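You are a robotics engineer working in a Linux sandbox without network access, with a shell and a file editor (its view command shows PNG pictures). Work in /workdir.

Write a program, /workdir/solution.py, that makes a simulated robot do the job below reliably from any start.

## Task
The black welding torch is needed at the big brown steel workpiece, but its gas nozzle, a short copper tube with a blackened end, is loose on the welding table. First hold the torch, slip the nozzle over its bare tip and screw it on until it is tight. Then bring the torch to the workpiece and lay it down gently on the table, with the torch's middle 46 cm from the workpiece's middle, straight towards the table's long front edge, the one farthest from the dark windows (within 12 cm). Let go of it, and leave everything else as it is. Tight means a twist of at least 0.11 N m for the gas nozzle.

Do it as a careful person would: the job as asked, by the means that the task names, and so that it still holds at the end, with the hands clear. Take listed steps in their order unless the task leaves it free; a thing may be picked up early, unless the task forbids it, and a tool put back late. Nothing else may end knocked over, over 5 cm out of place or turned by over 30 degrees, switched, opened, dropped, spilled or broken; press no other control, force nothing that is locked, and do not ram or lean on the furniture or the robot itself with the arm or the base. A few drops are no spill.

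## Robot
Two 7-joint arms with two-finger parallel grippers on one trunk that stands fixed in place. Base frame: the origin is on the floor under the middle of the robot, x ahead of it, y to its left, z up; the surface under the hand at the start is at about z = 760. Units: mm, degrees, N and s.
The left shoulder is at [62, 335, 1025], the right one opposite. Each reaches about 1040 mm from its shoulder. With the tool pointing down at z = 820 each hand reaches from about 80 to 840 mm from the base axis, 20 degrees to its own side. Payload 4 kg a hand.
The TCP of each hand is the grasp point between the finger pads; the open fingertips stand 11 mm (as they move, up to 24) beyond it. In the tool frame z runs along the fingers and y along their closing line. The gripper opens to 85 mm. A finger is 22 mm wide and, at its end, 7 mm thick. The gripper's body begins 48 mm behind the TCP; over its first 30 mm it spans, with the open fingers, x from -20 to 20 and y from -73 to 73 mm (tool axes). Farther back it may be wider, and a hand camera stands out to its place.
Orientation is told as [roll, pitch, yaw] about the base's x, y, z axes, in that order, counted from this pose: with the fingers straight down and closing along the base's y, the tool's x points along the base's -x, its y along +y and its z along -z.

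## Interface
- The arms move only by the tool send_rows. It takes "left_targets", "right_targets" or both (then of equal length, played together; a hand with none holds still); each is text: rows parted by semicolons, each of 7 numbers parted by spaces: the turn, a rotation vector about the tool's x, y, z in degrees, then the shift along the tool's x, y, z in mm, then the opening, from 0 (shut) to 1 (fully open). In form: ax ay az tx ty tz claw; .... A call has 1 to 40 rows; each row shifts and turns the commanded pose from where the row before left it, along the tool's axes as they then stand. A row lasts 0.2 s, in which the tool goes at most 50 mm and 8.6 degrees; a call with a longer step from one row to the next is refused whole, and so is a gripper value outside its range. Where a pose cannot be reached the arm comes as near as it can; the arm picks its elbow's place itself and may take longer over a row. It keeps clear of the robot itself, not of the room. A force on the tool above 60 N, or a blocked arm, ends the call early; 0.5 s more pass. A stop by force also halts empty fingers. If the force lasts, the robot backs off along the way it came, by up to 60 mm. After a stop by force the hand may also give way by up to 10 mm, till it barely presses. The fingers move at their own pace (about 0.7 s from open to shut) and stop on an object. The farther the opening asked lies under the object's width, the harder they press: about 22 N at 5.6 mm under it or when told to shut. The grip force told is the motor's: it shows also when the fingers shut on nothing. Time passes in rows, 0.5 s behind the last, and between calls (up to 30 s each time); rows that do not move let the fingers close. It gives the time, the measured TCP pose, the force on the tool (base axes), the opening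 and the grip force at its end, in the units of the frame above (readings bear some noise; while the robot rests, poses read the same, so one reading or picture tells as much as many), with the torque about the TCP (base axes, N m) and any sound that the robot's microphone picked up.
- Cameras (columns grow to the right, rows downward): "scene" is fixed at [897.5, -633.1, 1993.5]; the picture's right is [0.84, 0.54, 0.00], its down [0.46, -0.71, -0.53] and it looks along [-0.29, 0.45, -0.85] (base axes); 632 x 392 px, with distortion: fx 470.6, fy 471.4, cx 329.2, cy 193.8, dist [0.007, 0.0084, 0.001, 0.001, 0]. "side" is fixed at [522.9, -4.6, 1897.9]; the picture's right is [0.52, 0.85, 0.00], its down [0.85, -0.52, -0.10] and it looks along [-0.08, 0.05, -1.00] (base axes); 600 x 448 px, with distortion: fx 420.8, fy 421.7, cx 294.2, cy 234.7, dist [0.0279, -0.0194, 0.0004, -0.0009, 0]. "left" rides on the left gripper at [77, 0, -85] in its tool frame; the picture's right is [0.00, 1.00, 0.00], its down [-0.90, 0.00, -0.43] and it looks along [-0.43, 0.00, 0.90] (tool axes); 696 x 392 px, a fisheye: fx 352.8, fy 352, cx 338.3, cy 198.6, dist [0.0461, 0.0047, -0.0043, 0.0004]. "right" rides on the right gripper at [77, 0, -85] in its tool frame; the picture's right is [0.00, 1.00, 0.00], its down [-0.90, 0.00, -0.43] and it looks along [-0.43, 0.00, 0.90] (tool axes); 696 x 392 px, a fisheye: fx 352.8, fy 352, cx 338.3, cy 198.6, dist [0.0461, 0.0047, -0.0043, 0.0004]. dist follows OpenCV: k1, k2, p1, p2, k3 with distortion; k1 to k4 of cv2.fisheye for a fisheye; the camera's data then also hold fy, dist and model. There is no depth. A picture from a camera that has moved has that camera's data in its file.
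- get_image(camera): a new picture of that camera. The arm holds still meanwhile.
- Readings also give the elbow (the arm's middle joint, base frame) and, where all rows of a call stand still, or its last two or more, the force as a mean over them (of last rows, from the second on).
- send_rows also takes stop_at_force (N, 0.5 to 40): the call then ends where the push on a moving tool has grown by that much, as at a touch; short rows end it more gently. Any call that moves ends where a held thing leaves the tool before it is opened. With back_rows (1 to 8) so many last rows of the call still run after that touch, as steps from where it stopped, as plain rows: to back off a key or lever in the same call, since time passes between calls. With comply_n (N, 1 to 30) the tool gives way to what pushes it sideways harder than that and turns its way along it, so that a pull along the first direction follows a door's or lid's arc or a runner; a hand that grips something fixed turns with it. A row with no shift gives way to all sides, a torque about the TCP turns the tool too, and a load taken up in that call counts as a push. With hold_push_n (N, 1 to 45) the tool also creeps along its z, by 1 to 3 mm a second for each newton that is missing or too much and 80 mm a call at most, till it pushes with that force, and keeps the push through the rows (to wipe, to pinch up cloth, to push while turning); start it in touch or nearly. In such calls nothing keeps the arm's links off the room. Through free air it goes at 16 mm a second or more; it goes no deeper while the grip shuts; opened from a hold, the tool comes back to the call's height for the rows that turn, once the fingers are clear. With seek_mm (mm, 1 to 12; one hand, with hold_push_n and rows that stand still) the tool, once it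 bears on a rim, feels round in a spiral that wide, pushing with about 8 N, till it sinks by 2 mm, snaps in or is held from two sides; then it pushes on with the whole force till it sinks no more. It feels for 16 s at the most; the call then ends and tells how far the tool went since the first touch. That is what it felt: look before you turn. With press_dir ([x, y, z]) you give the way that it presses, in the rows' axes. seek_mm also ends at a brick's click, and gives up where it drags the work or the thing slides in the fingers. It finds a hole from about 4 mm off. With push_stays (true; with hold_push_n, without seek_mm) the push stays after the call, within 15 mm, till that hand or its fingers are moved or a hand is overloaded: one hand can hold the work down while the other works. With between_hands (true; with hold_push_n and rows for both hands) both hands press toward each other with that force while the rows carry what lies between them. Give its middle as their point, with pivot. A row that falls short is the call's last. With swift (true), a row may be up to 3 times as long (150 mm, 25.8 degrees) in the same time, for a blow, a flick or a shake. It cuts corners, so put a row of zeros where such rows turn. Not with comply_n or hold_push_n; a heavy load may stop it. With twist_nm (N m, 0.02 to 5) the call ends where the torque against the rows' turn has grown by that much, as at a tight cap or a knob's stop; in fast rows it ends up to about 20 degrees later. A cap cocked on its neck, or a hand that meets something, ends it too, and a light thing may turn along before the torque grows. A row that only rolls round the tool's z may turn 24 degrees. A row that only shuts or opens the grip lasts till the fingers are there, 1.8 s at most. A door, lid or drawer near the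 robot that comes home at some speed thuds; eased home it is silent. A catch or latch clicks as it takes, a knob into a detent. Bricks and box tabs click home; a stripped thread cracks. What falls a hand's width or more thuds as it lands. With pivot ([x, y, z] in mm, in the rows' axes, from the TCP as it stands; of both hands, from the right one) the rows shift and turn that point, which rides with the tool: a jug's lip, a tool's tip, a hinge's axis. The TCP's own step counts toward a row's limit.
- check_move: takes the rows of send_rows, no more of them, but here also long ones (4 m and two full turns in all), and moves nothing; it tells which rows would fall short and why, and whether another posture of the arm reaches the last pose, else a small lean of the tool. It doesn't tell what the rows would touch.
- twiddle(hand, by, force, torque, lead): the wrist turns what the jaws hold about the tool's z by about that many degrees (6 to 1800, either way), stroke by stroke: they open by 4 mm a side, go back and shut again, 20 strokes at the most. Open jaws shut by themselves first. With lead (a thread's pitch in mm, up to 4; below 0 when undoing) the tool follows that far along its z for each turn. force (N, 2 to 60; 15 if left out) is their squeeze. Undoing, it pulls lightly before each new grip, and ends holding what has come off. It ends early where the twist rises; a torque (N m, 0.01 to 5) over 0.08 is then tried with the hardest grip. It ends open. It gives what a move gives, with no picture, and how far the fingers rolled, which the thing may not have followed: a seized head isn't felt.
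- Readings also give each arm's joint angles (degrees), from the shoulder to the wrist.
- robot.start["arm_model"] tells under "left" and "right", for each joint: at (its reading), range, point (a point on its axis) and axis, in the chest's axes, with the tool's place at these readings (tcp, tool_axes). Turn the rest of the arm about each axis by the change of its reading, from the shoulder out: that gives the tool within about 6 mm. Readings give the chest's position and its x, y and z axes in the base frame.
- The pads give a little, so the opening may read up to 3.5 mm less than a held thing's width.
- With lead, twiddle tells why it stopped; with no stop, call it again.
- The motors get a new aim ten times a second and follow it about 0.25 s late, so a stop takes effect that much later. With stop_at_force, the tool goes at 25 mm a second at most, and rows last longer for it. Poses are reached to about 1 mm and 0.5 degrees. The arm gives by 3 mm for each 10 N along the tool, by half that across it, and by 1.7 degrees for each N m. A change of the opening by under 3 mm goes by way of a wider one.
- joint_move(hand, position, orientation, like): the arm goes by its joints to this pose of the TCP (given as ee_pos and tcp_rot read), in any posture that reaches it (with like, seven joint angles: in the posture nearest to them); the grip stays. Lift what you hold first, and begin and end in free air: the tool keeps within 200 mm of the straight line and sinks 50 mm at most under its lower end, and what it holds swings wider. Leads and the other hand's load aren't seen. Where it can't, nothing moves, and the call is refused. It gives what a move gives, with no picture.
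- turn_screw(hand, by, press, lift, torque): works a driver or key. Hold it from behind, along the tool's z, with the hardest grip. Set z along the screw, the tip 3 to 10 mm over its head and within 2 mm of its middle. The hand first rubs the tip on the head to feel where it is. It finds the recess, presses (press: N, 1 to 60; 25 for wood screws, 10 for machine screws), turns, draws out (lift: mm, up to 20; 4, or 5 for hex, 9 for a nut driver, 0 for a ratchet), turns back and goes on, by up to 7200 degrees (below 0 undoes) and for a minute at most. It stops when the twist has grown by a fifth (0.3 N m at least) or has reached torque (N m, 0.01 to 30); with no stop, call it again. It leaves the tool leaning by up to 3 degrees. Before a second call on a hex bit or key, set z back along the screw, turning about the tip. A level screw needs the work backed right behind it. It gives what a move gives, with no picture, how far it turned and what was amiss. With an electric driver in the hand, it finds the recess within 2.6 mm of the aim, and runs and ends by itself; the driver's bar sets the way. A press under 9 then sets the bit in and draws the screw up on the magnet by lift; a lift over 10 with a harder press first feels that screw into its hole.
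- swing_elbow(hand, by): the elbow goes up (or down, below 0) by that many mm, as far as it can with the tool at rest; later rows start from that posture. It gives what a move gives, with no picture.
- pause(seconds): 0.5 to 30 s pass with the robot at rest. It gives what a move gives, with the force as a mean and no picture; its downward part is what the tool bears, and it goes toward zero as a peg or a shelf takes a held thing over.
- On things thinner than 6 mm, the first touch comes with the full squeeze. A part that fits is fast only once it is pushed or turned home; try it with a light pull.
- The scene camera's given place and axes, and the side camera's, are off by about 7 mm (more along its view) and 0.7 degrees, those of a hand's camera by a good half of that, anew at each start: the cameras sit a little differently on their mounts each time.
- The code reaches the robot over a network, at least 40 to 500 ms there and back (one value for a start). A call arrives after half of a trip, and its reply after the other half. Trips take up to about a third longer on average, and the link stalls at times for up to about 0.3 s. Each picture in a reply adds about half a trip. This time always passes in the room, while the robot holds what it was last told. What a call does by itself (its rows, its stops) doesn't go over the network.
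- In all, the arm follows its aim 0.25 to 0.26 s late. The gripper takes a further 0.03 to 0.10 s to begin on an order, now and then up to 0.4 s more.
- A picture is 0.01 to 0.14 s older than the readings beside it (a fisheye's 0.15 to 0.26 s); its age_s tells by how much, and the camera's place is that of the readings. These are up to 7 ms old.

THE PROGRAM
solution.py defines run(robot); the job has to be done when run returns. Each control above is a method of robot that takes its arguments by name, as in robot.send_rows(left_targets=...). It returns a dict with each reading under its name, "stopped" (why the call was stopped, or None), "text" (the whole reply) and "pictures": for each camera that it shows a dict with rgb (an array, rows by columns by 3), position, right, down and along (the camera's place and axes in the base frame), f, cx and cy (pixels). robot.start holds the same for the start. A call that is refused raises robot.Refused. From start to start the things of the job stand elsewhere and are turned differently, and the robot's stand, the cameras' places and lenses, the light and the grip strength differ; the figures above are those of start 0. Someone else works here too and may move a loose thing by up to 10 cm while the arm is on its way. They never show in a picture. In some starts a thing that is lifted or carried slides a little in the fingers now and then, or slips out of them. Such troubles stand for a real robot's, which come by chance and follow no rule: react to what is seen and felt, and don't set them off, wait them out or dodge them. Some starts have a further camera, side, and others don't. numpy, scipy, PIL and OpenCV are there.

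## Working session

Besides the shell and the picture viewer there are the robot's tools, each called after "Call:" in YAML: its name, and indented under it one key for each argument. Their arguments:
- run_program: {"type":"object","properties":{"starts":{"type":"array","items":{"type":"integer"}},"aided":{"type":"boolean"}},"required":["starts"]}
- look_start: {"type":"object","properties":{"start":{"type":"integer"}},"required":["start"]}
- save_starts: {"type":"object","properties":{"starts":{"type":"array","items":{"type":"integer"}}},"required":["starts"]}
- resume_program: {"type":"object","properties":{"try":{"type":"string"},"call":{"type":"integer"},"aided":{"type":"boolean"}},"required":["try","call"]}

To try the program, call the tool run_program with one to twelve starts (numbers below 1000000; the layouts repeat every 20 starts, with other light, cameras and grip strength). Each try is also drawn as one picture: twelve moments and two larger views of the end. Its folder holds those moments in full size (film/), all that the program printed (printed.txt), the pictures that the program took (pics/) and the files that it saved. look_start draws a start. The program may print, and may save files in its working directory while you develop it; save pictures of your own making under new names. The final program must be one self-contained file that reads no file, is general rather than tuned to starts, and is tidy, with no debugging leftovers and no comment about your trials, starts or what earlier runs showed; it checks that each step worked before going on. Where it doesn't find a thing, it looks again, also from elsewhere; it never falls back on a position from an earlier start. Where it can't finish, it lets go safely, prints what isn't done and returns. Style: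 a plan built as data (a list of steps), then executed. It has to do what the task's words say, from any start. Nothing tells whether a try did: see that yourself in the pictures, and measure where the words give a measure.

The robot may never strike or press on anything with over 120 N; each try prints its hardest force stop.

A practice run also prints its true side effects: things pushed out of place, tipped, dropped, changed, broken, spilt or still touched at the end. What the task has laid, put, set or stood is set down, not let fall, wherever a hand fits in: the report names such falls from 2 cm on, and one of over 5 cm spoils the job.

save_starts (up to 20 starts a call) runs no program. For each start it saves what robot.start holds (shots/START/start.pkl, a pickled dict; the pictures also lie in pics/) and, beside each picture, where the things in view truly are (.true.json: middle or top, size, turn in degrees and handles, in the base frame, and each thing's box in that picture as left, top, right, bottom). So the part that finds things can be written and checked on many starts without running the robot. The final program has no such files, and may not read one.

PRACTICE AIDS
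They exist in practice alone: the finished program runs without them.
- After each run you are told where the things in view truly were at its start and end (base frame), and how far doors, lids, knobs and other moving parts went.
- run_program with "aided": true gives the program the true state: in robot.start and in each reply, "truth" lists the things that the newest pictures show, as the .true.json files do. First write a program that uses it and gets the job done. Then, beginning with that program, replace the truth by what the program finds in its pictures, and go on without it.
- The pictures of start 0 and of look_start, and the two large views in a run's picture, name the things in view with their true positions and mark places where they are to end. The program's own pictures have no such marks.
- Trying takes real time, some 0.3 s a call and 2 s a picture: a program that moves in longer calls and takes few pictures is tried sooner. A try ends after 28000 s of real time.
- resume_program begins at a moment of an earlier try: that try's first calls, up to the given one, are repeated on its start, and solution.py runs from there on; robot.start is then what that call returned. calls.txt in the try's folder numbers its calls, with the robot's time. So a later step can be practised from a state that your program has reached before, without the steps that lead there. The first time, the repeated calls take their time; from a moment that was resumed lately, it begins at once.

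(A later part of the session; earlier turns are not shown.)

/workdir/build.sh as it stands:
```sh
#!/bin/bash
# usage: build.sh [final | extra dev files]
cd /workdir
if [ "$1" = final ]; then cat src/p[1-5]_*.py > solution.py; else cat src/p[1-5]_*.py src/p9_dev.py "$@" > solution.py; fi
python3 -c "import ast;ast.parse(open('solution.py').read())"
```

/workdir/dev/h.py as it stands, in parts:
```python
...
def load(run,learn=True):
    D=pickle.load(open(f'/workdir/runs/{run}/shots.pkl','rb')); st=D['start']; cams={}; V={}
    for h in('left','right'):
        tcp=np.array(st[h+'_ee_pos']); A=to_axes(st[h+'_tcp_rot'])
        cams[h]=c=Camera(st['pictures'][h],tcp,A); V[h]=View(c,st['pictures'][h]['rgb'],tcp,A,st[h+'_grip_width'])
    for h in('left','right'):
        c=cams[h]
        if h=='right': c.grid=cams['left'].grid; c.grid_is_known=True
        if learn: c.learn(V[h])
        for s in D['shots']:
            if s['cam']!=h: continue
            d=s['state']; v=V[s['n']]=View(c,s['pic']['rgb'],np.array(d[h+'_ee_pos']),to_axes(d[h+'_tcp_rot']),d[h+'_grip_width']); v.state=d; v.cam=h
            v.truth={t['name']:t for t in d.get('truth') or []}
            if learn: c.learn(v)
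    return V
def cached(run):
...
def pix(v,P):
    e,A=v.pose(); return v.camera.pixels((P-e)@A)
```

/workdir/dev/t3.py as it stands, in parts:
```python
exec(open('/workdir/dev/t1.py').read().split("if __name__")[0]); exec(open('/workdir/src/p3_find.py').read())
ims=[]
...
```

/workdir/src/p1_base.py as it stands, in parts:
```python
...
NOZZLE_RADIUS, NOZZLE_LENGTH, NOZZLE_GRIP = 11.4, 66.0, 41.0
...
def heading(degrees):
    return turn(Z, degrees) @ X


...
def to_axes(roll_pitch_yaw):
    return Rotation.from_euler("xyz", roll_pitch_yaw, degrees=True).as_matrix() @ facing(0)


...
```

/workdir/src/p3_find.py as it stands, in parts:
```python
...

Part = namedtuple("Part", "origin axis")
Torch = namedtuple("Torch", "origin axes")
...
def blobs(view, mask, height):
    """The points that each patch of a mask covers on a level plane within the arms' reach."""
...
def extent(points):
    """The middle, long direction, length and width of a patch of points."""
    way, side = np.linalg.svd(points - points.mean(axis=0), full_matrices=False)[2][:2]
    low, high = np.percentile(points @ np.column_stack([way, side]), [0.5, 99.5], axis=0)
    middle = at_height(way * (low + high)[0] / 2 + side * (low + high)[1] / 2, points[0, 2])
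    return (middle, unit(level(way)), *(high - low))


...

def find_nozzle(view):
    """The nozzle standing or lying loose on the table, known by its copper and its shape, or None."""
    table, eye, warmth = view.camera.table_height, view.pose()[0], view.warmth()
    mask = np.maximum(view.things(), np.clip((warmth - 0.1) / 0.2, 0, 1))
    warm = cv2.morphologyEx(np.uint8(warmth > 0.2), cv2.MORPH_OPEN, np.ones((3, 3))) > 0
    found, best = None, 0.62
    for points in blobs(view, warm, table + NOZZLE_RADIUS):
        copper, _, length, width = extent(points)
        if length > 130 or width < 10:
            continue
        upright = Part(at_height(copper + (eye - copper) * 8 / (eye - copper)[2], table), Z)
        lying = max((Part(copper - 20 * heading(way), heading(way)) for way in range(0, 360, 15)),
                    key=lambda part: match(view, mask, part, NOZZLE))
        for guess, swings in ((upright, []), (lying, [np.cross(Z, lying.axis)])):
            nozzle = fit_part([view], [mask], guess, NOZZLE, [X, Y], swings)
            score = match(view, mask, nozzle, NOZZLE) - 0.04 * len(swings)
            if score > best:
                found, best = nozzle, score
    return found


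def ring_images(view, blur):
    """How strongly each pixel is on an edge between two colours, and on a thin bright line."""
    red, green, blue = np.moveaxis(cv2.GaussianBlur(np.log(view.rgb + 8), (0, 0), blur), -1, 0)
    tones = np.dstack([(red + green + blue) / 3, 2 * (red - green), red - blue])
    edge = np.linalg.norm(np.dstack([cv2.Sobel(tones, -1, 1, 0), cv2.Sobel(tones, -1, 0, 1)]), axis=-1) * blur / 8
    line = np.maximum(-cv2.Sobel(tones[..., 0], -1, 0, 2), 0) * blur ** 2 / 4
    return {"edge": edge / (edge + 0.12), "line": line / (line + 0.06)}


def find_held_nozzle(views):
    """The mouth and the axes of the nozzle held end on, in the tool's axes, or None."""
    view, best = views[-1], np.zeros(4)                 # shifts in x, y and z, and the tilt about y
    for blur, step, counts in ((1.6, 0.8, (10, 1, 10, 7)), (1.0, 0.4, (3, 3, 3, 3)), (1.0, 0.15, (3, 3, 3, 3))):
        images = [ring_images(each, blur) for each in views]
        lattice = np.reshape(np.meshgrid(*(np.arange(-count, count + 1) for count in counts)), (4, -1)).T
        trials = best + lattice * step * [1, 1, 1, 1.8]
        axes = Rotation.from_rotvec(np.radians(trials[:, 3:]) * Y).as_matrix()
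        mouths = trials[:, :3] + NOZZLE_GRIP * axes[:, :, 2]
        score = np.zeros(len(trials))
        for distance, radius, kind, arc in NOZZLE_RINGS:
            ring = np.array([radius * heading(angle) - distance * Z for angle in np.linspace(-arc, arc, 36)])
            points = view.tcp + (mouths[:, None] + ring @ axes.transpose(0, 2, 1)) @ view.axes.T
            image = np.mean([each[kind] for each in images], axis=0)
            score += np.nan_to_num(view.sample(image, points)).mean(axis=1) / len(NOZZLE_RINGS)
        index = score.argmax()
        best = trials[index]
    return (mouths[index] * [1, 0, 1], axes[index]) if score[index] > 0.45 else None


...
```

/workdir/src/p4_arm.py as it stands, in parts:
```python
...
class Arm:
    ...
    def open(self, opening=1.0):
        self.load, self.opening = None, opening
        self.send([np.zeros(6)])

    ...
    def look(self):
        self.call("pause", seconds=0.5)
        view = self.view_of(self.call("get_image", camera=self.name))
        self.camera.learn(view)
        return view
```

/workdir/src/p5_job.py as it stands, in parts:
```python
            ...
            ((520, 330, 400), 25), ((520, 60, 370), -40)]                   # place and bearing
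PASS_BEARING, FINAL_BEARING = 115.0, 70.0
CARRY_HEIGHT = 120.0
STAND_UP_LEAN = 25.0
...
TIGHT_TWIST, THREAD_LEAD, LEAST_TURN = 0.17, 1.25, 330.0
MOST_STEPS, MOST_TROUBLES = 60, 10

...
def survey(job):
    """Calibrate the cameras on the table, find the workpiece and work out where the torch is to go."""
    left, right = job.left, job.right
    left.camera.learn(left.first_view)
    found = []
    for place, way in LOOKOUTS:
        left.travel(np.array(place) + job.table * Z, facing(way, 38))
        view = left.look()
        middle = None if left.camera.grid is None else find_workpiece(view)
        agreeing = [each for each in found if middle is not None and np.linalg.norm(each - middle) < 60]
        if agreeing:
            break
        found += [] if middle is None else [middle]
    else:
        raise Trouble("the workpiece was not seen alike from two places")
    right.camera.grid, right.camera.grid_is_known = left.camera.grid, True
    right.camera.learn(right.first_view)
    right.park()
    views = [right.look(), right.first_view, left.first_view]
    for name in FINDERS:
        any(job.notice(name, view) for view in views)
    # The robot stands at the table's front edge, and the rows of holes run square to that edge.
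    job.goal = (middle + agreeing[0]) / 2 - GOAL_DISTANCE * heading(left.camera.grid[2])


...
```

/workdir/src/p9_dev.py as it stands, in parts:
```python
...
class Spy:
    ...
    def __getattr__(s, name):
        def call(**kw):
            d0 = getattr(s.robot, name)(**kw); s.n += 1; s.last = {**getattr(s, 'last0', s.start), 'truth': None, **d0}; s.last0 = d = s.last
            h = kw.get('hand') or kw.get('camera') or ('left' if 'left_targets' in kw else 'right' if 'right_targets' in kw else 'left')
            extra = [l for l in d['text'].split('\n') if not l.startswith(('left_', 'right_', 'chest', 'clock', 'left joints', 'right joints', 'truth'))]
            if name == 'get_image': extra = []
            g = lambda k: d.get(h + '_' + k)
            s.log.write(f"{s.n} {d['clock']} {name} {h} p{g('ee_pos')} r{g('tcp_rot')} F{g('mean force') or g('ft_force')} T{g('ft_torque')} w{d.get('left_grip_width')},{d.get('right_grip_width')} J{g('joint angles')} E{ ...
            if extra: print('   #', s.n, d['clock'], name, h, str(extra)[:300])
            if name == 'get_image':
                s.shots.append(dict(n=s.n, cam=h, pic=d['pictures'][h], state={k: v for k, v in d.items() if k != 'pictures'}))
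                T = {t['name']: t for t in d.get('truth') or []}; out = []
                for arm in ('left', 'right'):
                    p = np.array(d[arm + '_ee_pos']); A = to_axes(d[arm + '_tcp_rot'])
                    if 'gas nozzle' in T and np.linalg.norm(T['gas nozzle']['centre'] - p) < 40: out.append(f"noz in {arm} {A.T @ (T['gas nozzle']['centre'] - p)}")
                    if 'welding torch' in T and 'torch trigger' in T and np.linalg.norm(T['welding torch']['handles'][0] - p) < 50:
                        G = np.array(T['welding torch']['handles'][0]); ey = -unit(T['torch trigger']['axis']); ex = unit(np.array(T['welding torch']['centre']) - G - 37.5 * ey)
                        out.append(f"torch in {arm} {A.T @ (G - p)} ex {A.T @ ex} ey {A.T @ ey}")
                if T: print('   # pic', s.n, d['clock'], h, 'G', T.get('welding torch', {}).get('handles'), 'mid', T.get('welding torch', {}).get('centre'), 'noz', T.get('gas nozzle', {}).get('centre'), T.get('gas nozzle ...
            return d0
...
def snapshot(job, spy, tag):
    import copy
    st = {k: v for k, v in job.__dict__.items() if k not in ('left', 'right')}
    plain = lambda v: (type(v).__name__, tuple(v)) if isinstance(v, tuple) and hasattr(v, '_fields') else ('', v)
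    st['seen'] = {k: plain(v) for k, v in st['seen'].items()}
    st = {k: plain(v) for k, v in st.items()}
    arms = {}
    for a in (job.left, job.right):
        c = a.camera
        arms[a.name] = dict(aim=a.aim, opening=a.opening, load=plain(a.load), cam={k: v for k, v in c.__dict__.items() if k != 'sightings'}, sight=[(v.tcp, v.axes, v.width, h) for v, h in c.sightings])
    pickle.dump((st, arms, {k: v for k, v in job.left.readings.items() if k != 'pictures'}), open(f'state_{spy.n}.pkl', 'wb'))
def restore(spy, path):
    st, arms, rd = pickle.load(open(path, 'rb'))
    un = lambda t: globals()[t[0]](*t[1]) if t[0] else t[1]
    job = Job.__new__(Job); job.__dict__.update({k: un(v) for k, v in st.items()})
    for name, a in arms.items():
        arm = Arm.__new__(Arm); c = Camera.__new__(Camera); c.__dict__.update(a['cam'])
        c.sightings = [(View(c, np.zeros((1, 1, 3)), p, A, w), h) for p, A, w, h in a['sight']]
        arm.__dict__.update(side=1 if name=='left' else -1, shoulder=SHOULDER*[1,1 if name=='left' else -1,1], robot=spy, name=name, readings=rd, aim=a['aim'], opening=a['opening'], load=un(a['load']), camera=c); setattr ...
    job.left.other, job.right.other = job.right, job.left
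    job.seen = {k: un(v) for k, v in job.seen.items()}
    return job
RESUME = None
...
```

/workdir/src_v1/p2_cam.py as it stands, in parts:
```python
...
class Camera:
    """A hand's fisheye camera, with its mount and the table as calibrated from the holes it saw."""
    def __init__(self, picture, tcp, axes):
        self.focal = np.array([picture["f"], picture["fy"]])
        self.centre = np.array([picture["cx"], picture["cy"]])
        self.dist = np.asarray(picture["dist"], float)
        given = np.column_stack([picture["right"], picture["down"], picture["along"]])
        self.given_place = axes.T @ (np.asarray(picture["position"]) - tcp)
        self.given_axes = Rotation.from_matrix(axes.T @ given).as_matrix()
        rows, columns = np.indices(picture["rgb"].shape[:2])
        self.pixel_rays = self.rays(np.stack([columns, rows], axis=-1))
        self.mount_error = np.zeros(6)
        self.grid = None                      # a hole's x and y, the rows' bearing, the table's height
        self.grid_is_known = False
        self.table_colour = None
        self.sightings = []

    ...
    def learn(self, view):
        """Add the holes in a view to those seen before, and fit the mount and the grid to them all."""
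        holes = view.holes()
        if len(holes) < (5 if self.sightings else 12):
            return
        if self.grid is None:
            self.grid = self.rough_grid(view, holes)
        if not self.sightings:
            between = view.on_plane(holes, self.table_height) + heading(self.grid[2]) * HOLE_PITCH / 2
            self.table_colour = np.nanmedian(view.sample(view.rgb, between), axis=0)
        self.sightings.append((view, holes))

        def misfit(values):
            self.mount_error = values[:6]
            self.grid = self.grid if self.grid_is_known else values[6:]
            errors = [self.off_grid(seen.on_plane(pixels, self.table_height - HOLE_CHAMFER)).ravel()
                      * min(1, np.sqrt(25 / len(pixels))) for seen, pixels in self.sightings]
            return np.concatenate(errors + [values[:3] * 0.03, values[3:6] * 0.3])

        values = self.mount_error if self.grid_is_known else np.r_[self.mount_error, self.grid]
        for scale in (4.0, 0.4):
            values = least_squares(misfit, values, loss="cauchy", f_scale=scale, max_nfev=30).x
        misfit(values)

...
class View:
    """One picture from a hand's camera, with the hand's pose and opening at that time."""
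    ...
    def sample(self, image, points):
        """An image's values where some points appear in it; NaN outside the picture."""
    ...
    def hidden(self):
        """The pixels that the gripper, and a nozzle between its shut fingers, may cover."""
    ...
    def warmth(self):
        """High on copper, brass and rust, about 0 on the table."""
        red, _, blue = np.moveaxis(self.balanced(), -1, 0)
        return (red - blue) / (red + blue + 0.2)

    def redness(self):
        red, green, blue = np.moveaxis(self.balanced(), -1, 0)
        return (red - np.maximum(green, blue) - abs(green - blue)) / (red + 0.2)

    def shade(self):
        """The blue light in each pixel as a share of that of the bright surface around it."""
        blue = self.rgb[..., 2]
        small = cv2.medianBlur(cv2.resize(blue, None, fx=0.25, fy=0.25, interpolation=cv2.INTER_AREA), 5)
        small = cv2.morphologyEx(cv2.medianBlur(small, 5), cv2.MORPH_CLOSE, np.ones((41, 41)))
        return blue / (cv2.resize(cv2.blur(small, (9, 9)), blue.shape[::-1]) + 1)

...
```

View /workdir/dev/a.png

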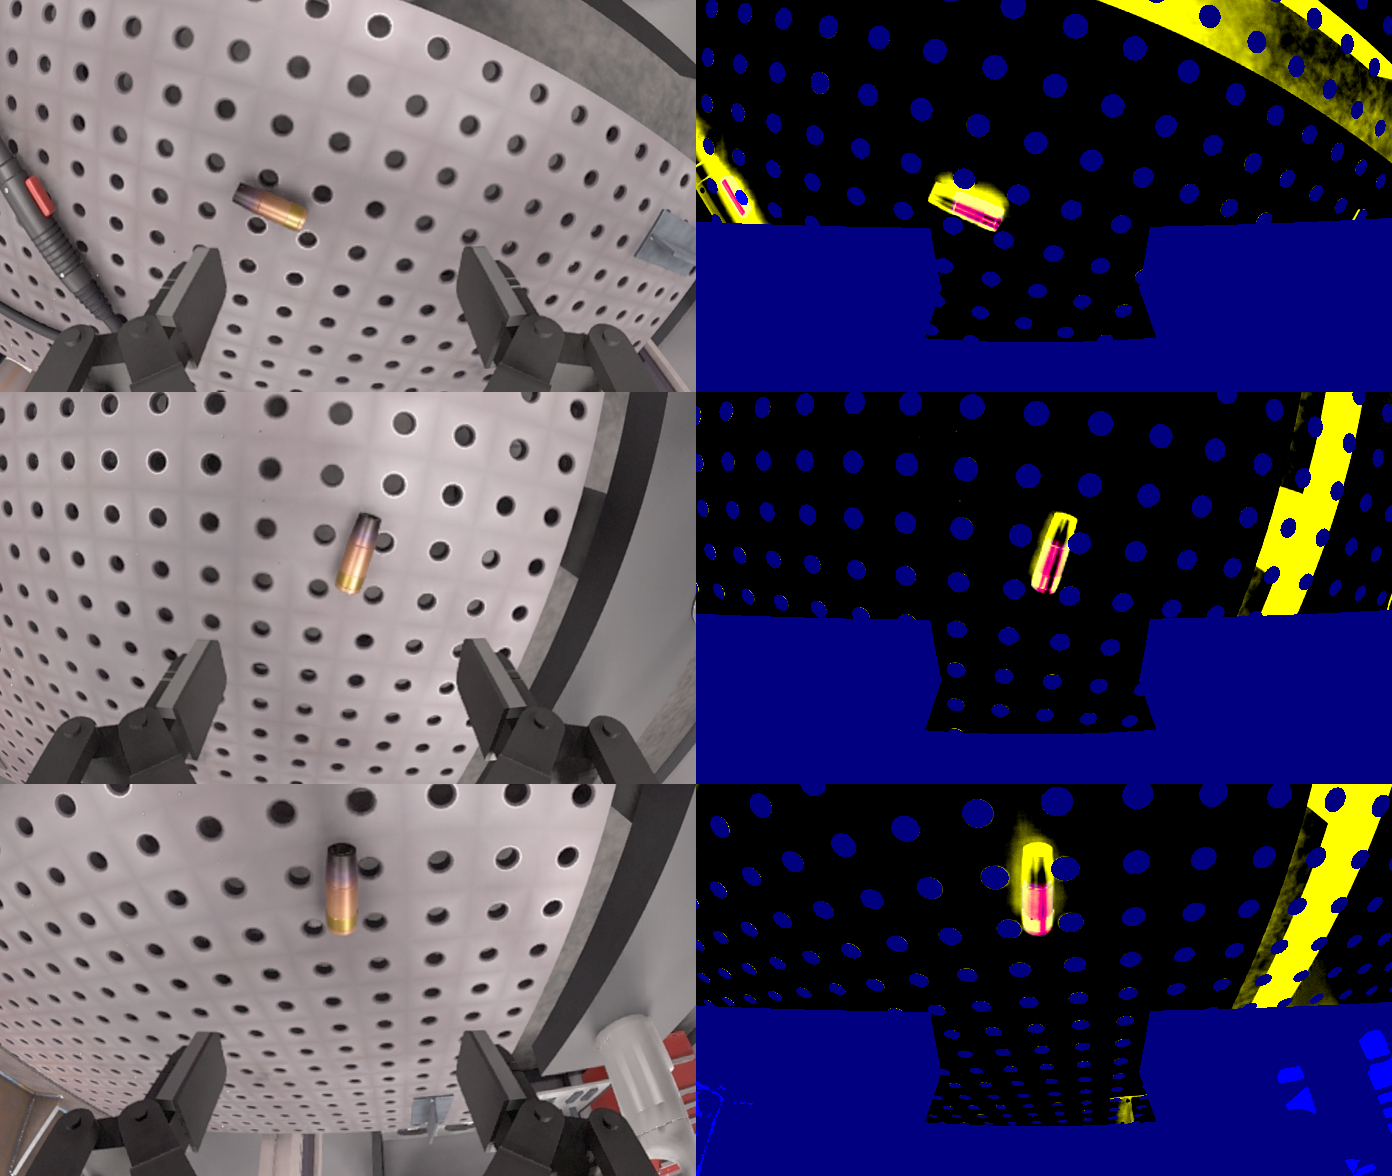

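```bash
cd /workdir && ls runs && for r in runs/*; do if [ -f $r/shots.pkl ]; then echo -n "$(basename $r):$(ls $r/pics | grep -c png) "; fi; done; echo; cat dev/t5.py | head -40; nproc
```

```text
002_start1
003_start0
004_start0
005_start0
006_start0
007_start0
008_start0
009_start0
010_start0
011_start0
012_start0
013_start5
014_start5
015_start0
015_start1
015_start2
016_start2
017_start3
018_start4
019_start5
020_start6
021_start7
022_start8
023_start9
024_start10
025_start11
026_start12
027_start13
028_start14
029_start15
030_start16
031_start17
032_start18
033_start19
034_start1
034_start2
034_start5
003_start0:17 004_start0:22 005_start0:22 006_start0:17 007_start0:4 008_start0:2 009_start0:3 010_start0:2 011_start0:2 012_start0:9 013_start5:5 014_start5:10 015_start0:28 015_start1:28 015_start2:13 034_start1:41 034_start2:28 034_start5:19 
from h import *
G={0:(652,397),1:(841,341),2:(735,381),5:(760,339)}
for r in ['014_start5','015_start0','015_start1','015_start2']:
    V=cached(r); t=time.time()
    print(r,find_workpiece(V[3])[:2]-[460,0]-G[int(r[-1])],find_nozzle(V[12]),find_held_nozzle([V[19]]),time.time()-t)
    if 46 in V:
        print(find_held_nozzle([V[n] for n in (40,43,46)]), time.time()-t)
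        print(find_tip([V[n] for n in (37,40,43,46)],Part(np.array([467,-50,970.]),unit([0,1,.1])),BARE_TIP), time.time()-t)
        print('empty',find_held_nozzle([V[12]]),find_held_nozzle([V[71]]))
2
```

```bash
cd /workdir && python3 - <<'E'
import re
s=open('src/p3_find.py').read()
a=s.index('def find_nozzle(view):'); b=s.index('def ring_images(view, blur):'); c=s.index('def find_held_nozzle(views):')
ring=s[b:c]
new='''def lattice(counts):
    """All whole-numbered points of a box that reaches so far to each side of zero."""
    return np.reshape(np.meshgrid(*(np.arange(-count, count + 1) for count in counts)), (len(counts), -1)).T


def nozzle_likeness(view, images, origins, axes):
    """How well nozzles at some poses agree with the copper, the dark end and the outline in a view."""
    side = np.cross(axes, view.pose()[0] - origins)
    side /= np.linalg.norm(side, axis=1, keepdims=True) + 1e-9
    frames = np.stack([np.cross(side, axes), side, axes], axis=1)        # toward the eye, across, along

    def mean(name, marks):
        points = np.array([radius * heading(angle) + distance * Z for distance, radius, angle in marks])
        return np.nan_to_num(view.sample(images[name], origins[:, None] + points @ frames)).mean(axis=1)

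    copper = [(at, 11.4, angle) for at in range(3, 39, 5) for angle in (-55, -25, 25, 55)]
    beside = [(at, 15.5, angle) for at in range(3, 39, 7) for angle in (-90, 90)]
    soot = [(at, 9.8, angle) for at in (55, 59, 63) for angle in (-60, -35, 35, 60)]
    flanks = [(at, np.interp(at, (41, 66), (11.4, 9.3)), angle) for at in range(3, 66, 6) for angle in (-90, 90)]
    ends = [(0, 10.5, angle) for angle in range(-60, 61, 24)] + [(66, 9.3, angle) for angle in range(120, 241, 24)]
    return np.array([mean("copper", copper) - mean("copper", beside), mean("dark", soot) - mean("copper", soot),
                     mean("edge", flanks), mean("edge", ends)])


def find_nozzle(view):
    """The nozzle standing or lying loose on the table, known by its copper and its shape, or None."""
    table, eye = view.camera.table_height, view.pose()[0]
    copper = np.clip((view.warmth() - 0.08) / 0.15, 0, 1) * (view.redness() < 0.3) * ~view.hidden()
    colours = {"copper": copper, "dark": np.clip((0.8 - view.shade()) / 0.3, 0, 1)}
    rough, fine = ({**colours, **ring_images(view, blur)} for blur in (1.8, 1.0))
    found, best = None, 0.0
    for points in blobs(view, cv2.blur(copper, (3, 3)) > 0.7, table + NOZZLE_RADIUS):
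        patch, _, length, width = extent(points)
        if length > 130 or width < 10:
            continue
        for upright in (True, False):
            pose = np.append((patch + upright * (eye - patch) * 8 / (eye - patch)[2])[:2], 0)      # x, y, bearing
            for images, step, counts in ((rough, 2.5, (4, 4, 18)), (rough, 1.0, (3, 3, 3)), (fine, 0.3, (4, 4, 4))):
                trials = pose + lattice(counts * np.array([1, 1, not upright])) * step * [1, 1, 4]
                way = np.radians(trials[:, 2])
                axes = np.column_stack([np.cos(way), np.sin(way), 0 * way]) * (not upright) + Z * upright
                origins = trials * [1, 1, 0] + table * Z + (NOZZLE_RADIUS * Z - 20 * axes) * (not upright)
                likeness = nozzle_likeness(view, images, origins, axes)
                index = (NOZZLE_WEIGHTS @ likeness).argmax()
                pose = trials[index]
            score = NOZZLE_WEIGHTS @ likeness[:, index]
            if DEBUG is not None: DEBUG.append((origins[index], axes[index], likeness[:, index], score))
            if score > best:
                found, best = Part(origins[index], axes[index]), score
    return found


'''
s=s[:a]+ring+new+s[c:]
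s=s.replace('''        lattice = np.reshape(np.meshgrid(*(np.arange(-count, count + 1) for count in counts)), (4, -1)).T
        trials = best + lattice * step''','''        trials = best + lattice(counts) * step''')
s=s.replace('Part = namedtuple("Part", "origin axis")','NOZZLE_WEIGHTS = np.array([0.35, 0.15, 0.3, 0.2])\nDEBUG = None\nPart = namedtuple("Part", "origin axis")')
open('src/p3_find.py','w').write(s)
E
cat > dev/l2.py <<'E'
exec(open('/workdir/dev/h.py').read())
def test(tag,v,T):
    global DEBUG
    DEBUG=[]; t=time.time(); r=find_nozzle(v); t=time.time()-t
    n=T.get('gas nozzle'); c=None if n is None else np.array(n['centre'],float)
    loose = c is not None and c[2]<800 and (n['tilt'] in (0,) or abs(n['tilt']-90)<3)
    good=[d for d in DEBUG if loose and np.linalg.norm(d[0]+33*d[1]-c)<12 and (d[1][2]>.5)==(n['tilt']<45)]
    bad=[d for d in DEBUG if not any(d is g for g in good)]
    f=lambda L:max(L,key=lambda d:d[3]) if L else None
    g,b=f(good),f(bad)
    s=f'{tag} {t:.1f}s '
    if loose: s+=f"dist {np.linalg.norm(v.pose()[0]-c):.0f} tilt {n['tilt']} "
    if g: s+=f'GOOD {g[3]:.2f} {g[2]} err {(g[0]+33*g[1]-c)[:2]} '
    elif loose: s+='MISS px %s '%pix(v,c).round()
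    if b: s+=f'bad {b[3]:.2f} {b[2]} at {(b[0]+33*b[1]).round()}'
    if loose or b: print(s)
for r in sys.argv[1:]:
    if r=='starts':
        for k in range(20):
            st=pickle.load(open(f'/workdir/shots/{k}/start.pkl','rb'))
            for h in('left','right'):
                tcp=np.array(st[h+'_ee_pos']); A=to_axes(st[h+'_tcp_rot']); c=Camera(st['pictures'][h],tcp,A); v=View(c,st['pictures'][h]['rgb'],tcp,A,st[h+'_grip_width']); c.learn(v)
                if c.grid is None: continue
                J=json.load(open(glob.glob(f'/workdir/shots/{k}/pics/*{h}*.true.json')[0]))
                J=J if isinstance(J,list) else J.get('things',J)
                test(f's{k}{h[0]}',v,{t['name']:t for t in J})
        continue
    V=cached(r)
    for n,v in V.items():
        if isinstance(n,int) and v.width>70 and v.axes[2,2]<-.6 and not (r=='034_start1' and n>82): test(f'{r}/{n}',v,v.truth)
E
python3 dev/l2.py 034_start1 034_start2 034_start5 starts
```

```text
034_start1/3 0.3s dist 491 tilt 0 MISS px [ 43. -99.] 
034_start1/6 0.2s dist 432 tilt 0 MISS px [ 113. -203.] 
034_start1/12 0.5s dist 263 tilt 0 GOOD 0.81 [0.95 1.   0.65 0.68] err [-0.12  0.34] bad 0.53 [0.46 0.78 0.56 0.44] at [550.  25. 772.]
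034_start1/15 0.5s dist 169 tilt 0 GOOD 0.81 [0.93 1.   0.66 0.68] err [-0.5  -0.05] bad 0.50 [0.41 0.65 0.48 0.58] at [549.  34. 772.]
034_start1/65 0.4s dist 317 tilt 90 GOOD 0.84 [1.   0.99 0.69 0.69] err [-0.78 -0.63] bad 0.46 [0.63 0.41 0.39 0.29] at [467.  11. 793.]
034_start1/68 0.4s dist 294 tilt 90 GOOD 0.83 [0.96 0.99 0.68 0.7 ] err [-0.76 -0.46] bad 0.53 [0.84 0.15 0.5  0.3 ] at [467.  33. 793.]
034_start1/71 0.3s dist 251 tilt 90 GOOD 0.84 [1.   1.   0.65 0.73] err [-0.47 -0.19] bad 0.56 [0.99 0.04 0.42 0.38] at [466.  23. 793.]
034_start1/76 0.3s dist 317 tilt 90 GOOD 0.85 [1.   0.99 0.69 0.7 ] err [-0.95  0.47] bad 0.44 [0.52 0.48 0.44 0.3 ] at [465.  11. 793.]
034_start1/79 0.3s dist 308 tilt 90 GOOD 0.84 [0.96 0.99 0.69 0.73] err [-0.5  -0.11] bad 0.56 [0.89 0.13 0.53 0.34] at [466.  18. 793.]
034_start1/82 0.4s dist 251 tilt 90 GOOD 0.84 [1.   1.   0.65 0.72] err [-0.53 -0.36] bad 0.56 [0.99 0.05 0.43 0.38] at [466.  23. 793.]
034_start1/9 0.2s dist 625 tilt 0 MISS px [264. 373.] 
034_start1/61 0.3s dist 354 tilt 90 GOOD 0.59 [0.77 0.87 0.5  0.21] err [-0.22 -6.68] bad 0.29 [0.43 0.   0.26 0.3 ] at [478.   7. 793.]
034_start2/3 0.1s dist 521 tilt 0 MISS px [ 14. -93.] 
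034_start2/6 0.1s dist 452 tilt 0 MISS px [  64. -200.] 
034_start2/12 0.5s dist 259 tilt 0 GOOD 0.78 [0.89 1.   0.63 0.64] err [-0.19 -0.18] bad 0.53 [0.44 0.61 0.58 0.56] at [550. -21. 772.]
034_start2/15 0.6s dist 166 tilt 0 GOOD 0.78 [0.89 1.   0.64 0.63] err [-0.34 -0.44] bad 0.51 [0.42 0.71 0.5  0.54] at [550. -18. 772.]
034_start2/111 0.3s bad 0.79 [0.99 0.97 0.62 0.56] at [478. 213. 772.]
034_start2/9 0.2s bad 0.76 [0.71 0.99 0.72 0.73] at [548. -38. 793.]
034_start2/127 0.3s bad 0.81 [0.99 0.99 0.68 0.56] at [484. 215. 772.]
034_start5/6 0.1s dist 430 tilt 0 MISS px [ 113. -203.] 
034_start5/12 0.5s dist 265 tilt 0 GOOD 0.81 [0.94 1.   0.65 0.66] err [-0.33  0.24] bad 0.56 [0.5  0.62 0.59 0.59] at [550.  31. 772.]
034_start5/15 0.3s dist 171 tilt 0 GOOD 0.81 [0.93 1.   0.66 0.66] err [-0.16 -0.42] bad 0.51 [0.44 0.67 0.48 0.57] at [550.  35. 772.]
034_start5/94 0.2s bad 0.54 [0.35 0.96 0.57 0.51] at [680. 504. 772.]
034_start5/9 0.3s dist 626 tilt 0 MISS px [267. 378.] bad 0.46 [0.16 0.98 0.5  0.54] at [ 419. -403.  772.]
s0l 0.1s dist 410 tilt 0 MISS px [250.  76.] 
s0r 0.4s dist 414 tilt 0 GOOD 0.84 [0.97 1.   0.69 0.71] err [-5.26 -2.66] bad 0.75 [0.87 0.99 0.61 0.59] at [497. -27. 772.]
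s1l 0.6s dist 429 tilt 0 GOOD 0.82 [0.93 0.99 0.7  0.71] err [-1.33 -1.05] bad 0.62 [0.56 0.71 0.65 0.64] at [562.  13. 767.]
s1r 0.4s dist 502 tilt 0 GOOD 0.81 [0.93 0.97 0.67 0.71] err [-3.86 -3.15] bad 0.76 [0.87 0.98 0.63 0.59] at [550.  23. 764.]
s2l 0.2s dist 350 tilt 0 GOOD 0.75 [0.83 0.97 0.63 0.64] err [-4.55  0.67] bad 0.47 [0.36 0.76 0.5  0.43] at [545. -28. 771.]
s2r 0.6s dist 446 tilt 0 GOOD 0.83 [0.95 0.98 0.68 0.74] err [ 7.78 -4.22] bad 0.76 [0.85 0.98 0.65 0.58] at [562. -29. 765.]
s3l 0.2s dist 445 tilt 0 GOOD 0.77 [0.84 0.99 0.66 0.66] err [2.05 0.42] bad 0.61 [0.54 0.7  0.64 0.61] at [563. -37. 771.]
s3r 0.5s dist 437 tilt 0 GOOD 0.84 [0.97 1.   0.7  0.73] err [-2.3   0.71] bad 0.78 [0.97 1.   0.64 0.51] at [551. -18. 770.]
s4l 0.4s dist 414 tilt 0 GOOD 0.82 [0.91 1.   0.7  0.71] err [2.64 0.88] bad 0.64 [0.57 0.77 0.66 0.64] at [564. -36. 768.]
s4r 0.6s dist 451 tilt 0 GOOD 0.85 [0.98 1.   0.69 0.73] err [-9.83  3.31] bad 0.79 [0.97 0.99 0.65 0.54] at [544. -14. 775.]
s5l 0.5s dist 425 tilt 0 GOOD 0.81 [0.91 0.99 0.69 0.68] err [-1.61 -0.75] bad 0.62 [0.56 0.72 0.66 0.6 ] at [559.  15. 768.]
s5r 0.8s dist 546 tilt 0 GOOD 0.82 [0.95 0.98 0.68 0.69] err [ 2.07 -1.5 ] bad 0.80 [0.98 0.98 0.65 0.58] at [555.  29. 766.]
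s6l 0.4s dist 426 tilt 0 GOOD 0.79 [0.88 0.99 0.67 0.67] err [2.29 1.32] bad 0.56 [0.47 0.96 0.54 0.44] at [503.  21. 770.]
s6r 0.6s dist 450 tilt 0 GOOD 0.82 [0.95 0.99 0.68 0.71] err [-0.85 -5.55] bad 0.76 [0.91 0.98 0.61 0.56] at [502.  22. 771.]
s7l 0.6s dist 455 tilt 0 GOOD 0.83 [0.93 0.99 0.72 0.7 ] err [ 0.3  -6.61] bad 0.66 [0.61 0.8  0.67 0.61] at [611.  61. 774.]
s7r 0.7s dist 532 tilt 0 MISS px [575. 209.] bad 0.83 [0.96 0.96 0.69 0.74] at [606.  66. 782.]
s8l 0.3s dist 355 tilt 0 GOOD 0.80 [0.88 1.   0.66 0.7 ] err [-4.95 -4.53] bad 0.56 [0.44 0.98 0.49 0.57] at [495. -33. 771.]
s8r 0.8s dist 498 tilt 0 GOOD 0.85 [0.98 1.   0.7  0.74] err [ 4.83 -2.5 ] bad 0.81 [0.99 1.   0.68 0.57] at [508. -19. 773.]
s9l 0.6s dist 432 tilt 0 GOOD 0.86 [0.97 1.   0.74 0.74] err [4.05 5.17] bad 0.77 [0.82 0.97 0.7  0.63] at [563. -27. 769.]
s9r 1.1s dist 513 tilt 0 GOOD 0.83 [0.93 0.98 0.69 0.76] err [-0.56  0.88] bad 0.76 [0.81 0.97 0.67 0.61] at [555. -21. 769.]
s10l 0.3s dist 390 tilt 0 GOOD 0.80 [0.9  1.   0.67 0.66] err [-0.31 -0.83] bad 0.53 [0.42 0.67 0.56 0.56] at [514.  64. 773.]
s10r 0.5s dist 458 tilt 0 GOOD 0.84 [0.96 0.99 0.69 0.74] err [-0.3  0.9] bad 0.76 [0.88 0.99 0.61 0.62] at [501.  77. 768.]
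s11l 0.3s dist 331 tilt 0 GOOD 0.81 [0.92 0.99 0.66 0.68] err [ 1.12 -2.42] bad 0.51 [0.46 0.62 0.48 0.58] at [566.  12. 771.]
s11r 0.6s dist 537 tilt 0 GOOD 0.84 [0.96 0.98 0.7  0.73] err [-1.61 -3.35] bad 0.80 [0.94 0.97 0.68 0.6 ] at [554.  27. 777.]
s12l 0.6s dist 418 tilt 0 GOOD 0.82 [0.92 0.9  0.72 0.71] err [ 0.64 -3.13] bad 0.65 [0.61 0.72 0.68 0.63] at [561.  11. 774.]
s12r 0.6s dist 502 tilt 0 GOOD 0.81 [0.94 1.   0.65 0.66] err [-4.25  2.01] bad 0.78 [0.91 1.   0.65 0.57] at [551.  32. 774.]
s13l 0.3s dist 375 tilt 0 GOOD 0.82 [0.93 1.   0.7  0.7 ] err [ 0.56 -0.71] bad 0.68 [0.69 0.97 0.62 0.56] at [555. -39. 773.]
s13r 0.8s dist 562 tilt 0 GOOD 0.84 [0.95 0.98 0.71 0.75] err [-4.6  -1.91] bad 0.79 [0.93 0.98 0.67 0.6 ] at [549. -23. 772.]
s14l 0.6s dist 453 tilt 0 GOOD 0.83 [0.92 0.99 0.71 0.73] err [2.9  0.21] bad 0.69 [0.67 0.86 0.68 0.62] at [612.  17. 763.]
s14r 0.9s dist 516 tilt 0 GOOD 0.84 [0.96 0.99 0.69 0.73] err [1.32 0.54] bad 0.78 [0.89 1.   0.67 0.61] at [607.  28. 768.]
s15l 0.6s dist 375 tilt 0 GOOD 0.79 [0.9  1.   0.66 0.63] err [-4.86 -0.24] bad 0.54 [0.47 0.63 0.55 0.55] at [509.  15. 775.]
s15r 0.6s dist 552 tilt 0 GOOD 0.71 [0.9  0.81 0.67 0.35] err [-5.3  -6.46] bad 0.80 [0.99 0.92 0.68 0.57] at [496.  35. 773.]
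s16l 0.4s dist 367 tilt 0 GOOD 0.76 [0.86 1.   0.62 0.62] err [ 2.06 -3.99] bad 0.49 [0.41 0.6  0.52 0.52] at [516.  11. 767.]
s16r 0.5s dist 496 tilt 0 GOOD 0.84 [0.96 0.98 0.7  0.73] err [-3.19 -0.49] bad 0.77 [0.9  0.99 0.63 0.58] at [499.  26. 773.]
s17l 0.4s dist 382 tilt 0 GOOD 0.82 [0.93 1.   0.7  0.67] err [-3.34 -5.08] bad 0.62 [0.56 0.78 0.65 0.57] at [557.  11. 773.]
s17r 0.6s dist 465 tilt 0 GOOD 0.84 [0.97 1.   0.69 0.71] err [ 0.13 -0.65] bad 0.79 [0.94 1.   0.66 0.55] at [556.  30. 777.]
s18l 0.4s dist 370 tilt 0 GOOD 0.81 [0.92 0.98 0.66 0.68] err [-0.42 -3.22] bad 0.56 [0.55 0.77 0.54 0.47] at [500.  15. 775.]
s18r 0.6s dist 457 tilt 0 GOOD 0.83 [0.96 0.96 0.68 0.7 ] err [4.2  0.71] bad 0.76 [0.89 0.97 0.62 0.58] at [507.  27. 766.]
s19l 0.6s dist 421 tilt 0 GOOD 0.74 [0.75 1.   0.66 0.63] err [-1.53 -4.16] bad 0.50 [0.42 0.62 0.48 0.6 ] at [565. -41. 765.]
s19r 0.6s dist 515 tilt 0 GOOD 0.86 [0.98 0.96 0.72 0.76] err [ 4.41 -0.54] bad 0.81 [0.99 0.96 0.69 0.57] at [558. -17. 763.]
```

```bash
cd /workdir && python3 - <<'E'
s=open('src/p3_find.py').read()
s=s.replace('NOZZLE_WEIGHTS = np.array([0.35, 0.15, 0.3, 0.2])\nDEBUG = None\n','')
s=s.replace('''    return np.array([mean("copper", copper) - mean("copper", beside), mean("dark", soot) - mean("copper", soot),
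                     mean("edge", flanks), mean("edge", ends)])
''','''    return (0.35 * (mean("copper", copper) - mean("copper", beside)) + 0.15 * (mean("dark", soot) - mean("copper", soot))
            + 0.3 * mean("edge", flanks) + 0.2 * mean("edge", ends))
''')
s=s.replace('''    found, best = None, 0.0
''','''    found, best = None, 0.66
''')
s=s.replace('''                likeness = nozzle_likeness(view, images, origins, axes)
                index = (NOZZLE_WEIGHTS @ likeness).argmax()
                pose = trials[index]
            score = NOZZLE_WEIGHTS @ likeness[:, index]
            if DEBUG is not None: DEBUG.append((origins[index], axes[index], likeness[:, index], score))
            if score > best:
                found, best = Part(origins[index], axes[index]), score
''','''                scores = nozzle_likeness(view, images, origins, axes) + 0.02 * upright
                index = scores.argmax()
                pose = trials[index]
            if scores[index] > best:
                found, best = Part(origins[index], axes[index]), scores[index]
''')
open('src/p3_find.py','w').write(s)

s=open('src/p2_cam.py').read()
s=s.replace('''        self.grid_is_known = False
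''','''        self.guide = None                     # a camera whose grid this one takes over
''')
s=s.replace('''        holes = view.holes()
        if len(holes)''','''        if self.guide:
            self.grid = self.guide.grid
        holes = view.holes()
        if len(holes)''')
s=s.replace('self.grid = self.grid if self.grid_is_known else values[6:]','self.grid = self.grid if self.guide else values[6:]')
s=s.replace('values = self.mount_error if self.grid_is_known else','values = self.mount_error if self.guide else')
open('src/p2_cam.py','w').write(s)

s=open('src/p5_job.py').read()
s=s.replace('''    right.camera.grid, right.camera.grid_is_known = left.camera.grid, True
''','''    right.camera.guide = left.camera
''')
s=s.replace('views = [right.look(), right.first_view, left.first_view]','views = [left.first_view, right.look(), right.first_view]')
s=s.replace('PASS_BEARING, FINAL_BEARING = 115.0, 70.0','PASS_BEARING, FINAL_BEARING = 115.0, 105.0      # of the handle; the stiff hose lies at ease there')
s=s.replace('CARRY_HEIGHT = 120.0','CARRY_HEIGHT = 62.0')
s=s.replace('MOST_STEPS, MOST_TROUBLES = 60, 10','MOST_STEPS, MOST_TROUBLES = 80, 15')
open('src/p5_job.py','w').write(s)

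s=open('dev/h.py').read()
s=s.replace("if h=='right': c.grid=cams['left'].grid; c.grid_is_known=True","if h=='right': c.guide=cams['left']; c.grid=cams['left'].grid")
open('dev/h.py','w').write(s)
s=open('src/p9_dev.py').read()
s=s.replace("if k != 'sightings'}","if k not in ('sightings', 'guide')}")
s=s.replace("    job.left.other, job.right.other = job.right, job.left\n","    job.left.other, job.right.other = job.right, job.left\n    job.left.camera.guide = None; job.right.camera.guide = job.left.camera\n")
open('src/p9_dev.py','w').write(s)
E
grep -n "NOZZLE\b" src/*.py | head; echo "RESUME=('034_start1',61)" > /tmp/res.py; ./build.sh /tmp/res.py; sed -n 55,64p runs/034_start1/calls.txt | cut -c1-150
```

```text
src/p1_base.py:18:NOZZLE = [(0, 2, 10.0, 11.4), (2, 41, 11.4, 11.4), (41, 66, 11.4, 9.3)]  # from its mouth on
src/p1_base.py:19:FITTED_NOZZLE = [(2, 46, 11.4, 11.4)]                                    # its copper, from the collar on
src/p5_job.py:323:        sight_tip(job, FITTED_NOZZLE)
55 124.6 s send_rows
56 125.9 s send_rows
57 127.1 s send_rows
58 129.3 s send_rows
59 130.9 s send_rows
60 131.9 s pause
61 132.0 s get_image
62 138.6 s joint_move
63 140.7 s joint_move
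64 141.7 s pause
```

```bash
cd /workdir && sed -n '85,93p' runs/034_start2/log.txt | cut -c1-130; sed -n '52,59p' runs/034_start1/log.txt | cut -c1-130;  sed -n '70,75p' runs/034_start5/log.txt | cut -c1-130; python3 - <<'E'
s=open('/workdir/src/p9_dev.py').read()
s=s.replace("F{g('mean force') or g('ft_force')}","F{d0.get(h + '_mean force') or g('ft_force')}")
open('/workdir/src/p9_dev.py','w').write(s)
s=open('/workdir/src/p1_base.py').read()
s=s.replace("NOZZLE = [(0, 2, 10.0, 11.4), (2, 41, 11.4, 11.4), (41, 66, 11.4, 9.3)]  # from its mouth on\n","")
open('/workdir/src/p1_base.py','w').write(s)
E
./build.sh /tmp/res.py
```

```text
85 229.1 joint_move left p[430.1, 400.1, 1060.4] r[0.0, 0.1, 90.1] F[0.06, 0.11, 0.04] T[-0.01, 0.01, -0.02] w84.7,37.1 J[-14.2, 9
86 232.4 send_rows right p[581.4, 20.3, 884.5] r[0.2, 0.3, 115.6] F[0.93, -2.33, -9.96] T[-0.05, -0.08, 0.15] w84.7,37.1 J[32.4, 5
87 234.1 send_rows right p[581.8, 22.7, 819.7] r[0.1, 0.3, 116.0] F[0.93, -2.33, -9.96] T[-0.19, -0.09, 0.34] w84.7,37.1 J[31.9, 5
88 236.8 send_rows right p[583.1, 24.0, 795.5] r[-0.1, -0.6, 116.2] F[0.93, -2.33, -9.96] T[-0.16, -0.07, 0.4] w84.7,37.6 J[31.4, 
89 238.6 send_rows right p[582.7, 23.5, 795.5] r[-0.2, -0.5, 116.3] F[0.93, -2.33, -9.96] T[0.1, -0.1, 0.36] w84.7,37.6 J[31.6, 57
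90 240.3 send_rows right p[582.8, 23.0, 795.5] r[0.0, -0.4, 116.4] F[0.93, -2.33, -9.96] T[0.02, -0.1, 0.33] w84.7,37.6 J[31.6, 57
91 241.9 send_rows right p[581.7, 23.3, 795.7] r[-0.1, -0.1, 115.5] F[0.27, -0.16, -0.88] T[-0.02, 0.02, 0.03] w84.7,85.2 J[32.0, 
92 243.8 send_rows right p[581.6, 25.3, 911.0] r[-0.1, 0.0, 115.5] F[0.27, -0.16, -0.88] T[0.01, -0.02, 0.0] w84.7,85.2 J[32.6, 50
93 245.2 pause left p[430.1, 399.8, 1060.3] r[0.1, 0.1, 90.1] F[-0.05, -0.06, -0.11] T[0.02, -0.02, -0.01] w84.7,85.2 J[-14.1, 9.8
52 116.7 joint_move left p[430.4, 400.4, 1060.4] r[0.2, 0.3, 90.0] F[0.02, 0.01, 0.22] T[0.01, 0.02, -0.02] w85.2,37.2 J[-16.2, 10
53 120.9 send_rows right p[588.7, -230.4, 887.1] r[0.2, -0.3, -141.7] F[0.73, -2.01, -9.21] T[-0.08, 0.11, -0.61] w85.2,37.2 J[-11
54 122.3 send_rows right p[587.3, -228.5, 819.3] r[0.4, 0.3, -140.9] F[0.73, -2.01, -9.21] T[0.09, -0.13, -0.24] w85.2,37.2 J[-11.
55 124.6 send_rows right p[590.6, -229.5, 794.7] r[0.7, 0.2, -140.4] F[0.73, -2.01, -9.21] T[0.19, -0.41, -0.14] w85.2,37.2 J[-10.
56 125.9 send_rows right p[589.8, -229.8, 794.9] r[0.7, 0.1, -140.5] F[0.73, -2.01, -9.21] T[-0.02, -0.11, -0.21] w85.2,37.2 J[-10
57 127.1 send_rows right p[589.9, -229.8, 794.9] r[0.7, 0.1, -140.5] F[0.73, -2.01, -9.21] T[0.12, -0.21, -0.2] w85.2,37.2 J[-9.9,
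58 129.3 send_rows right p[590.2, -229.4, 795.0] r[0.5, 0.0, -140.6] F[0.0, -0.33, -1.3] T[0.02, 0.01, 0.02] w85.2,85.3 J[-9.9, 53
59 130.9 send_rows right p[589.6, -229.3, 910.3] r[0.6, 0.1, -140.2] F[0.0, -0.33, -1.3] T[0.01, 0.0, 0.0] w85.2,85.3 J[-11.3, 44.
70 177.7 joint_move left p[430.5, 399.6, 1060.5] r[-0.1, 0.3, 90.1] F[-0.17, -0.16, -0.01] T[-0.03, 0.02, 0.01] w84.8,37.1 J[-15.0
71 180.8 send_rows right p[584.7, 24.6, 885.0] r[-0.1, 0.4, 115.7] F[1.11, -2.83, -10.26] T[-0.12, -0.08, 0.31] w84.8,37.1 J[30.2,
72 182.4 send_rows right p[583.1, 24.9, 816.3] r[-0.1, 0.4, 115.5] F[1.11, -2.83, -10.26] T[-0.26, -0.14, 0.42] w84.8,37.1 J[30.5,
73 184.9 send_rows right p[584.0, 23.9, 787.8] r[-0.5, -1.3, 115.2] F[1.11, -2.83, -10.26] T[0.44, -0.04, 0.44] w84.8,37.1 J[29.3,
74 187.3 send_rows right p[582.9, 23.5, 788.2] r[-0.5, -1.5, 115.2] F[0.3, 0.18, -1.6] T[0.0, 0.04, 0.0] w84.8,84.5 J[29.1, 57.7, 
75 189.0 send_rows right p[584.0, 26.0, 906.7] r[-0.1, 0.0, 115.1] F[0.3, 0.18, -1.6] T[-0.01, 0.0, -0.01] w84.8,84.5 J[31.0, 51.5
```

Call:
resume_program:
  try: "034_start1"
  call: 61
  aided: true

```text
start 1: the program ran to its end; ended at 612 s after 220 calls; force stops 0; side effects: torch is still touched; picture: runs/035_start1/film.png
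truly, at the start (base frame, mm): welding torch middle [521.0, -277.0, 771.0], turned -90.0 degrees; welding table top [736.0, -22.0, 760.0], turned -90.0 degrees; torch trigger middle [556.0, -263.0, 774.0], slid to -0.0 (shut 0.0, open 4.0); gas nozzle middle [550.0, 20.0, 793.0], turned -90.0 degrees
truly, at the end (base frame, mm): welding torch middle [768.0, 281.0, 781.0], turned 156.0 degrees; welding table top [736.0, -22.0, 760.0], turned -90.0 degrees; torch trigger middle [767.0, 244.0, 785.0], slid to -0.0 (shut 0.0, open 4.0); gas nozzle middle [722.0, 450.0, 774.0], turned 143.0 degrees
truly, parts that move: torch trigger slides from 0 (shut) to 4 (open) mm: -0 at the start, -0 to -0 on the way, -0 at the end
]
   # pic 260 567.8 left G [[772.0, 180.0, 779.0]] mid [773.0, 282.0, 774.0] noz [723.0, 451.0, 772.0] 95
   # find_torch (array([730.4 , 293.79, 778.64]), np.float64(-70.6), 'bend', np.float64(1.0))
Step: lay the torch down at the workpiece
   # call 260 clock 567.8
   # 261 581.1 joint_move left ['stops so far: 1']
   # 262 582.2 pause left ['stops so far: 1']
   # pic 263 582.2 left G [[772.0, 180.0, 779.0]] mid [773.0, 282.0, 774.0] noz [723.0, 451.0, 772.0] 95
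   # find_torch (array([772.61, 181.03, 778.64]), np.float64(112.0), 'bend', np.float64(-1.0))
   # 264 589.6 send_rows left ['stops so far: 1']
   # 265 590.6 pause left ['stops so far: 1']
   # pic 266 590.6 left G [[772.0, 180.0, 779.0]] mid [773.0, 282.0, 774.0] noz [723.0, 451.0, 772.0] 95
   # find_torch (array([773.07, 179.93, 778.64]), np.float64(111.5), 'bend', np.float64(-1.0))
   # 267 597.6 send_rows left ['stops so far: 1']
   # 268 599.3 send_rows left ['stops so far: 1']
   # 269 600.3 send_rows left ['stops so far: 1']
Trouble: the left arm fell short
   # 270 601.0 send_rows right ['stops so far: 1']
   # 271 601.8 send_rows left ['stops so far: 1']
   # 272 603.1 send_rows left ['stops so far: 2', 'stopped in row 1 (left hand): the arm was blocked; the commanded pose is now the measured one']
Trouble while freeing the hands: the left arm was stopped: stopped in row 1 (left hand): the arm was blocked; the commanded pose is now the measured one
   # 273 603.8 send_rows right ['stops so far: 2']
   # 274 604.6 send_rows left ['stops so far: 2']
Trouble while freeing the hands: the left arm fell short
   # 275 605.3 send_rows right ['stops so far: 2']
   # 276 606.6 send_rows left ['stops so far: 3', 'stopped in row 1 (left hand): the arm was blocked; the commanded pose is now the measured one']
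Trouble while freeing the hands: the left arm was stopped: stopped in row 1 (left hand): the arm was blocked; the commanded pose is now the measured one
   # 277 607.4 send_rows right ['stops so far: 3']
   # 278 608.2 send_rows left ['stops so far: 3']
   # 279 609.2 send_rows left ['stops so far: 3']
   # 280 610.0 send_rows left ['stops so far: 3']
   # 281 612.1 send_rows left ['stops so far: 3']
Trouble while freeing the hands: the left arm fell short
   # result False goal [845.47 348.99 760.28] clock 612.1 calls 281
   # calib left [-1.45  2.06 -4.52  0.31 -0.83  0.26] [494.6  104.81  -0.04 760.14]
   # calib right [-1.81  2.67 -7.74 -0.22  0.05  0.29] [494.71 105.01  -0.04 760.26]
```

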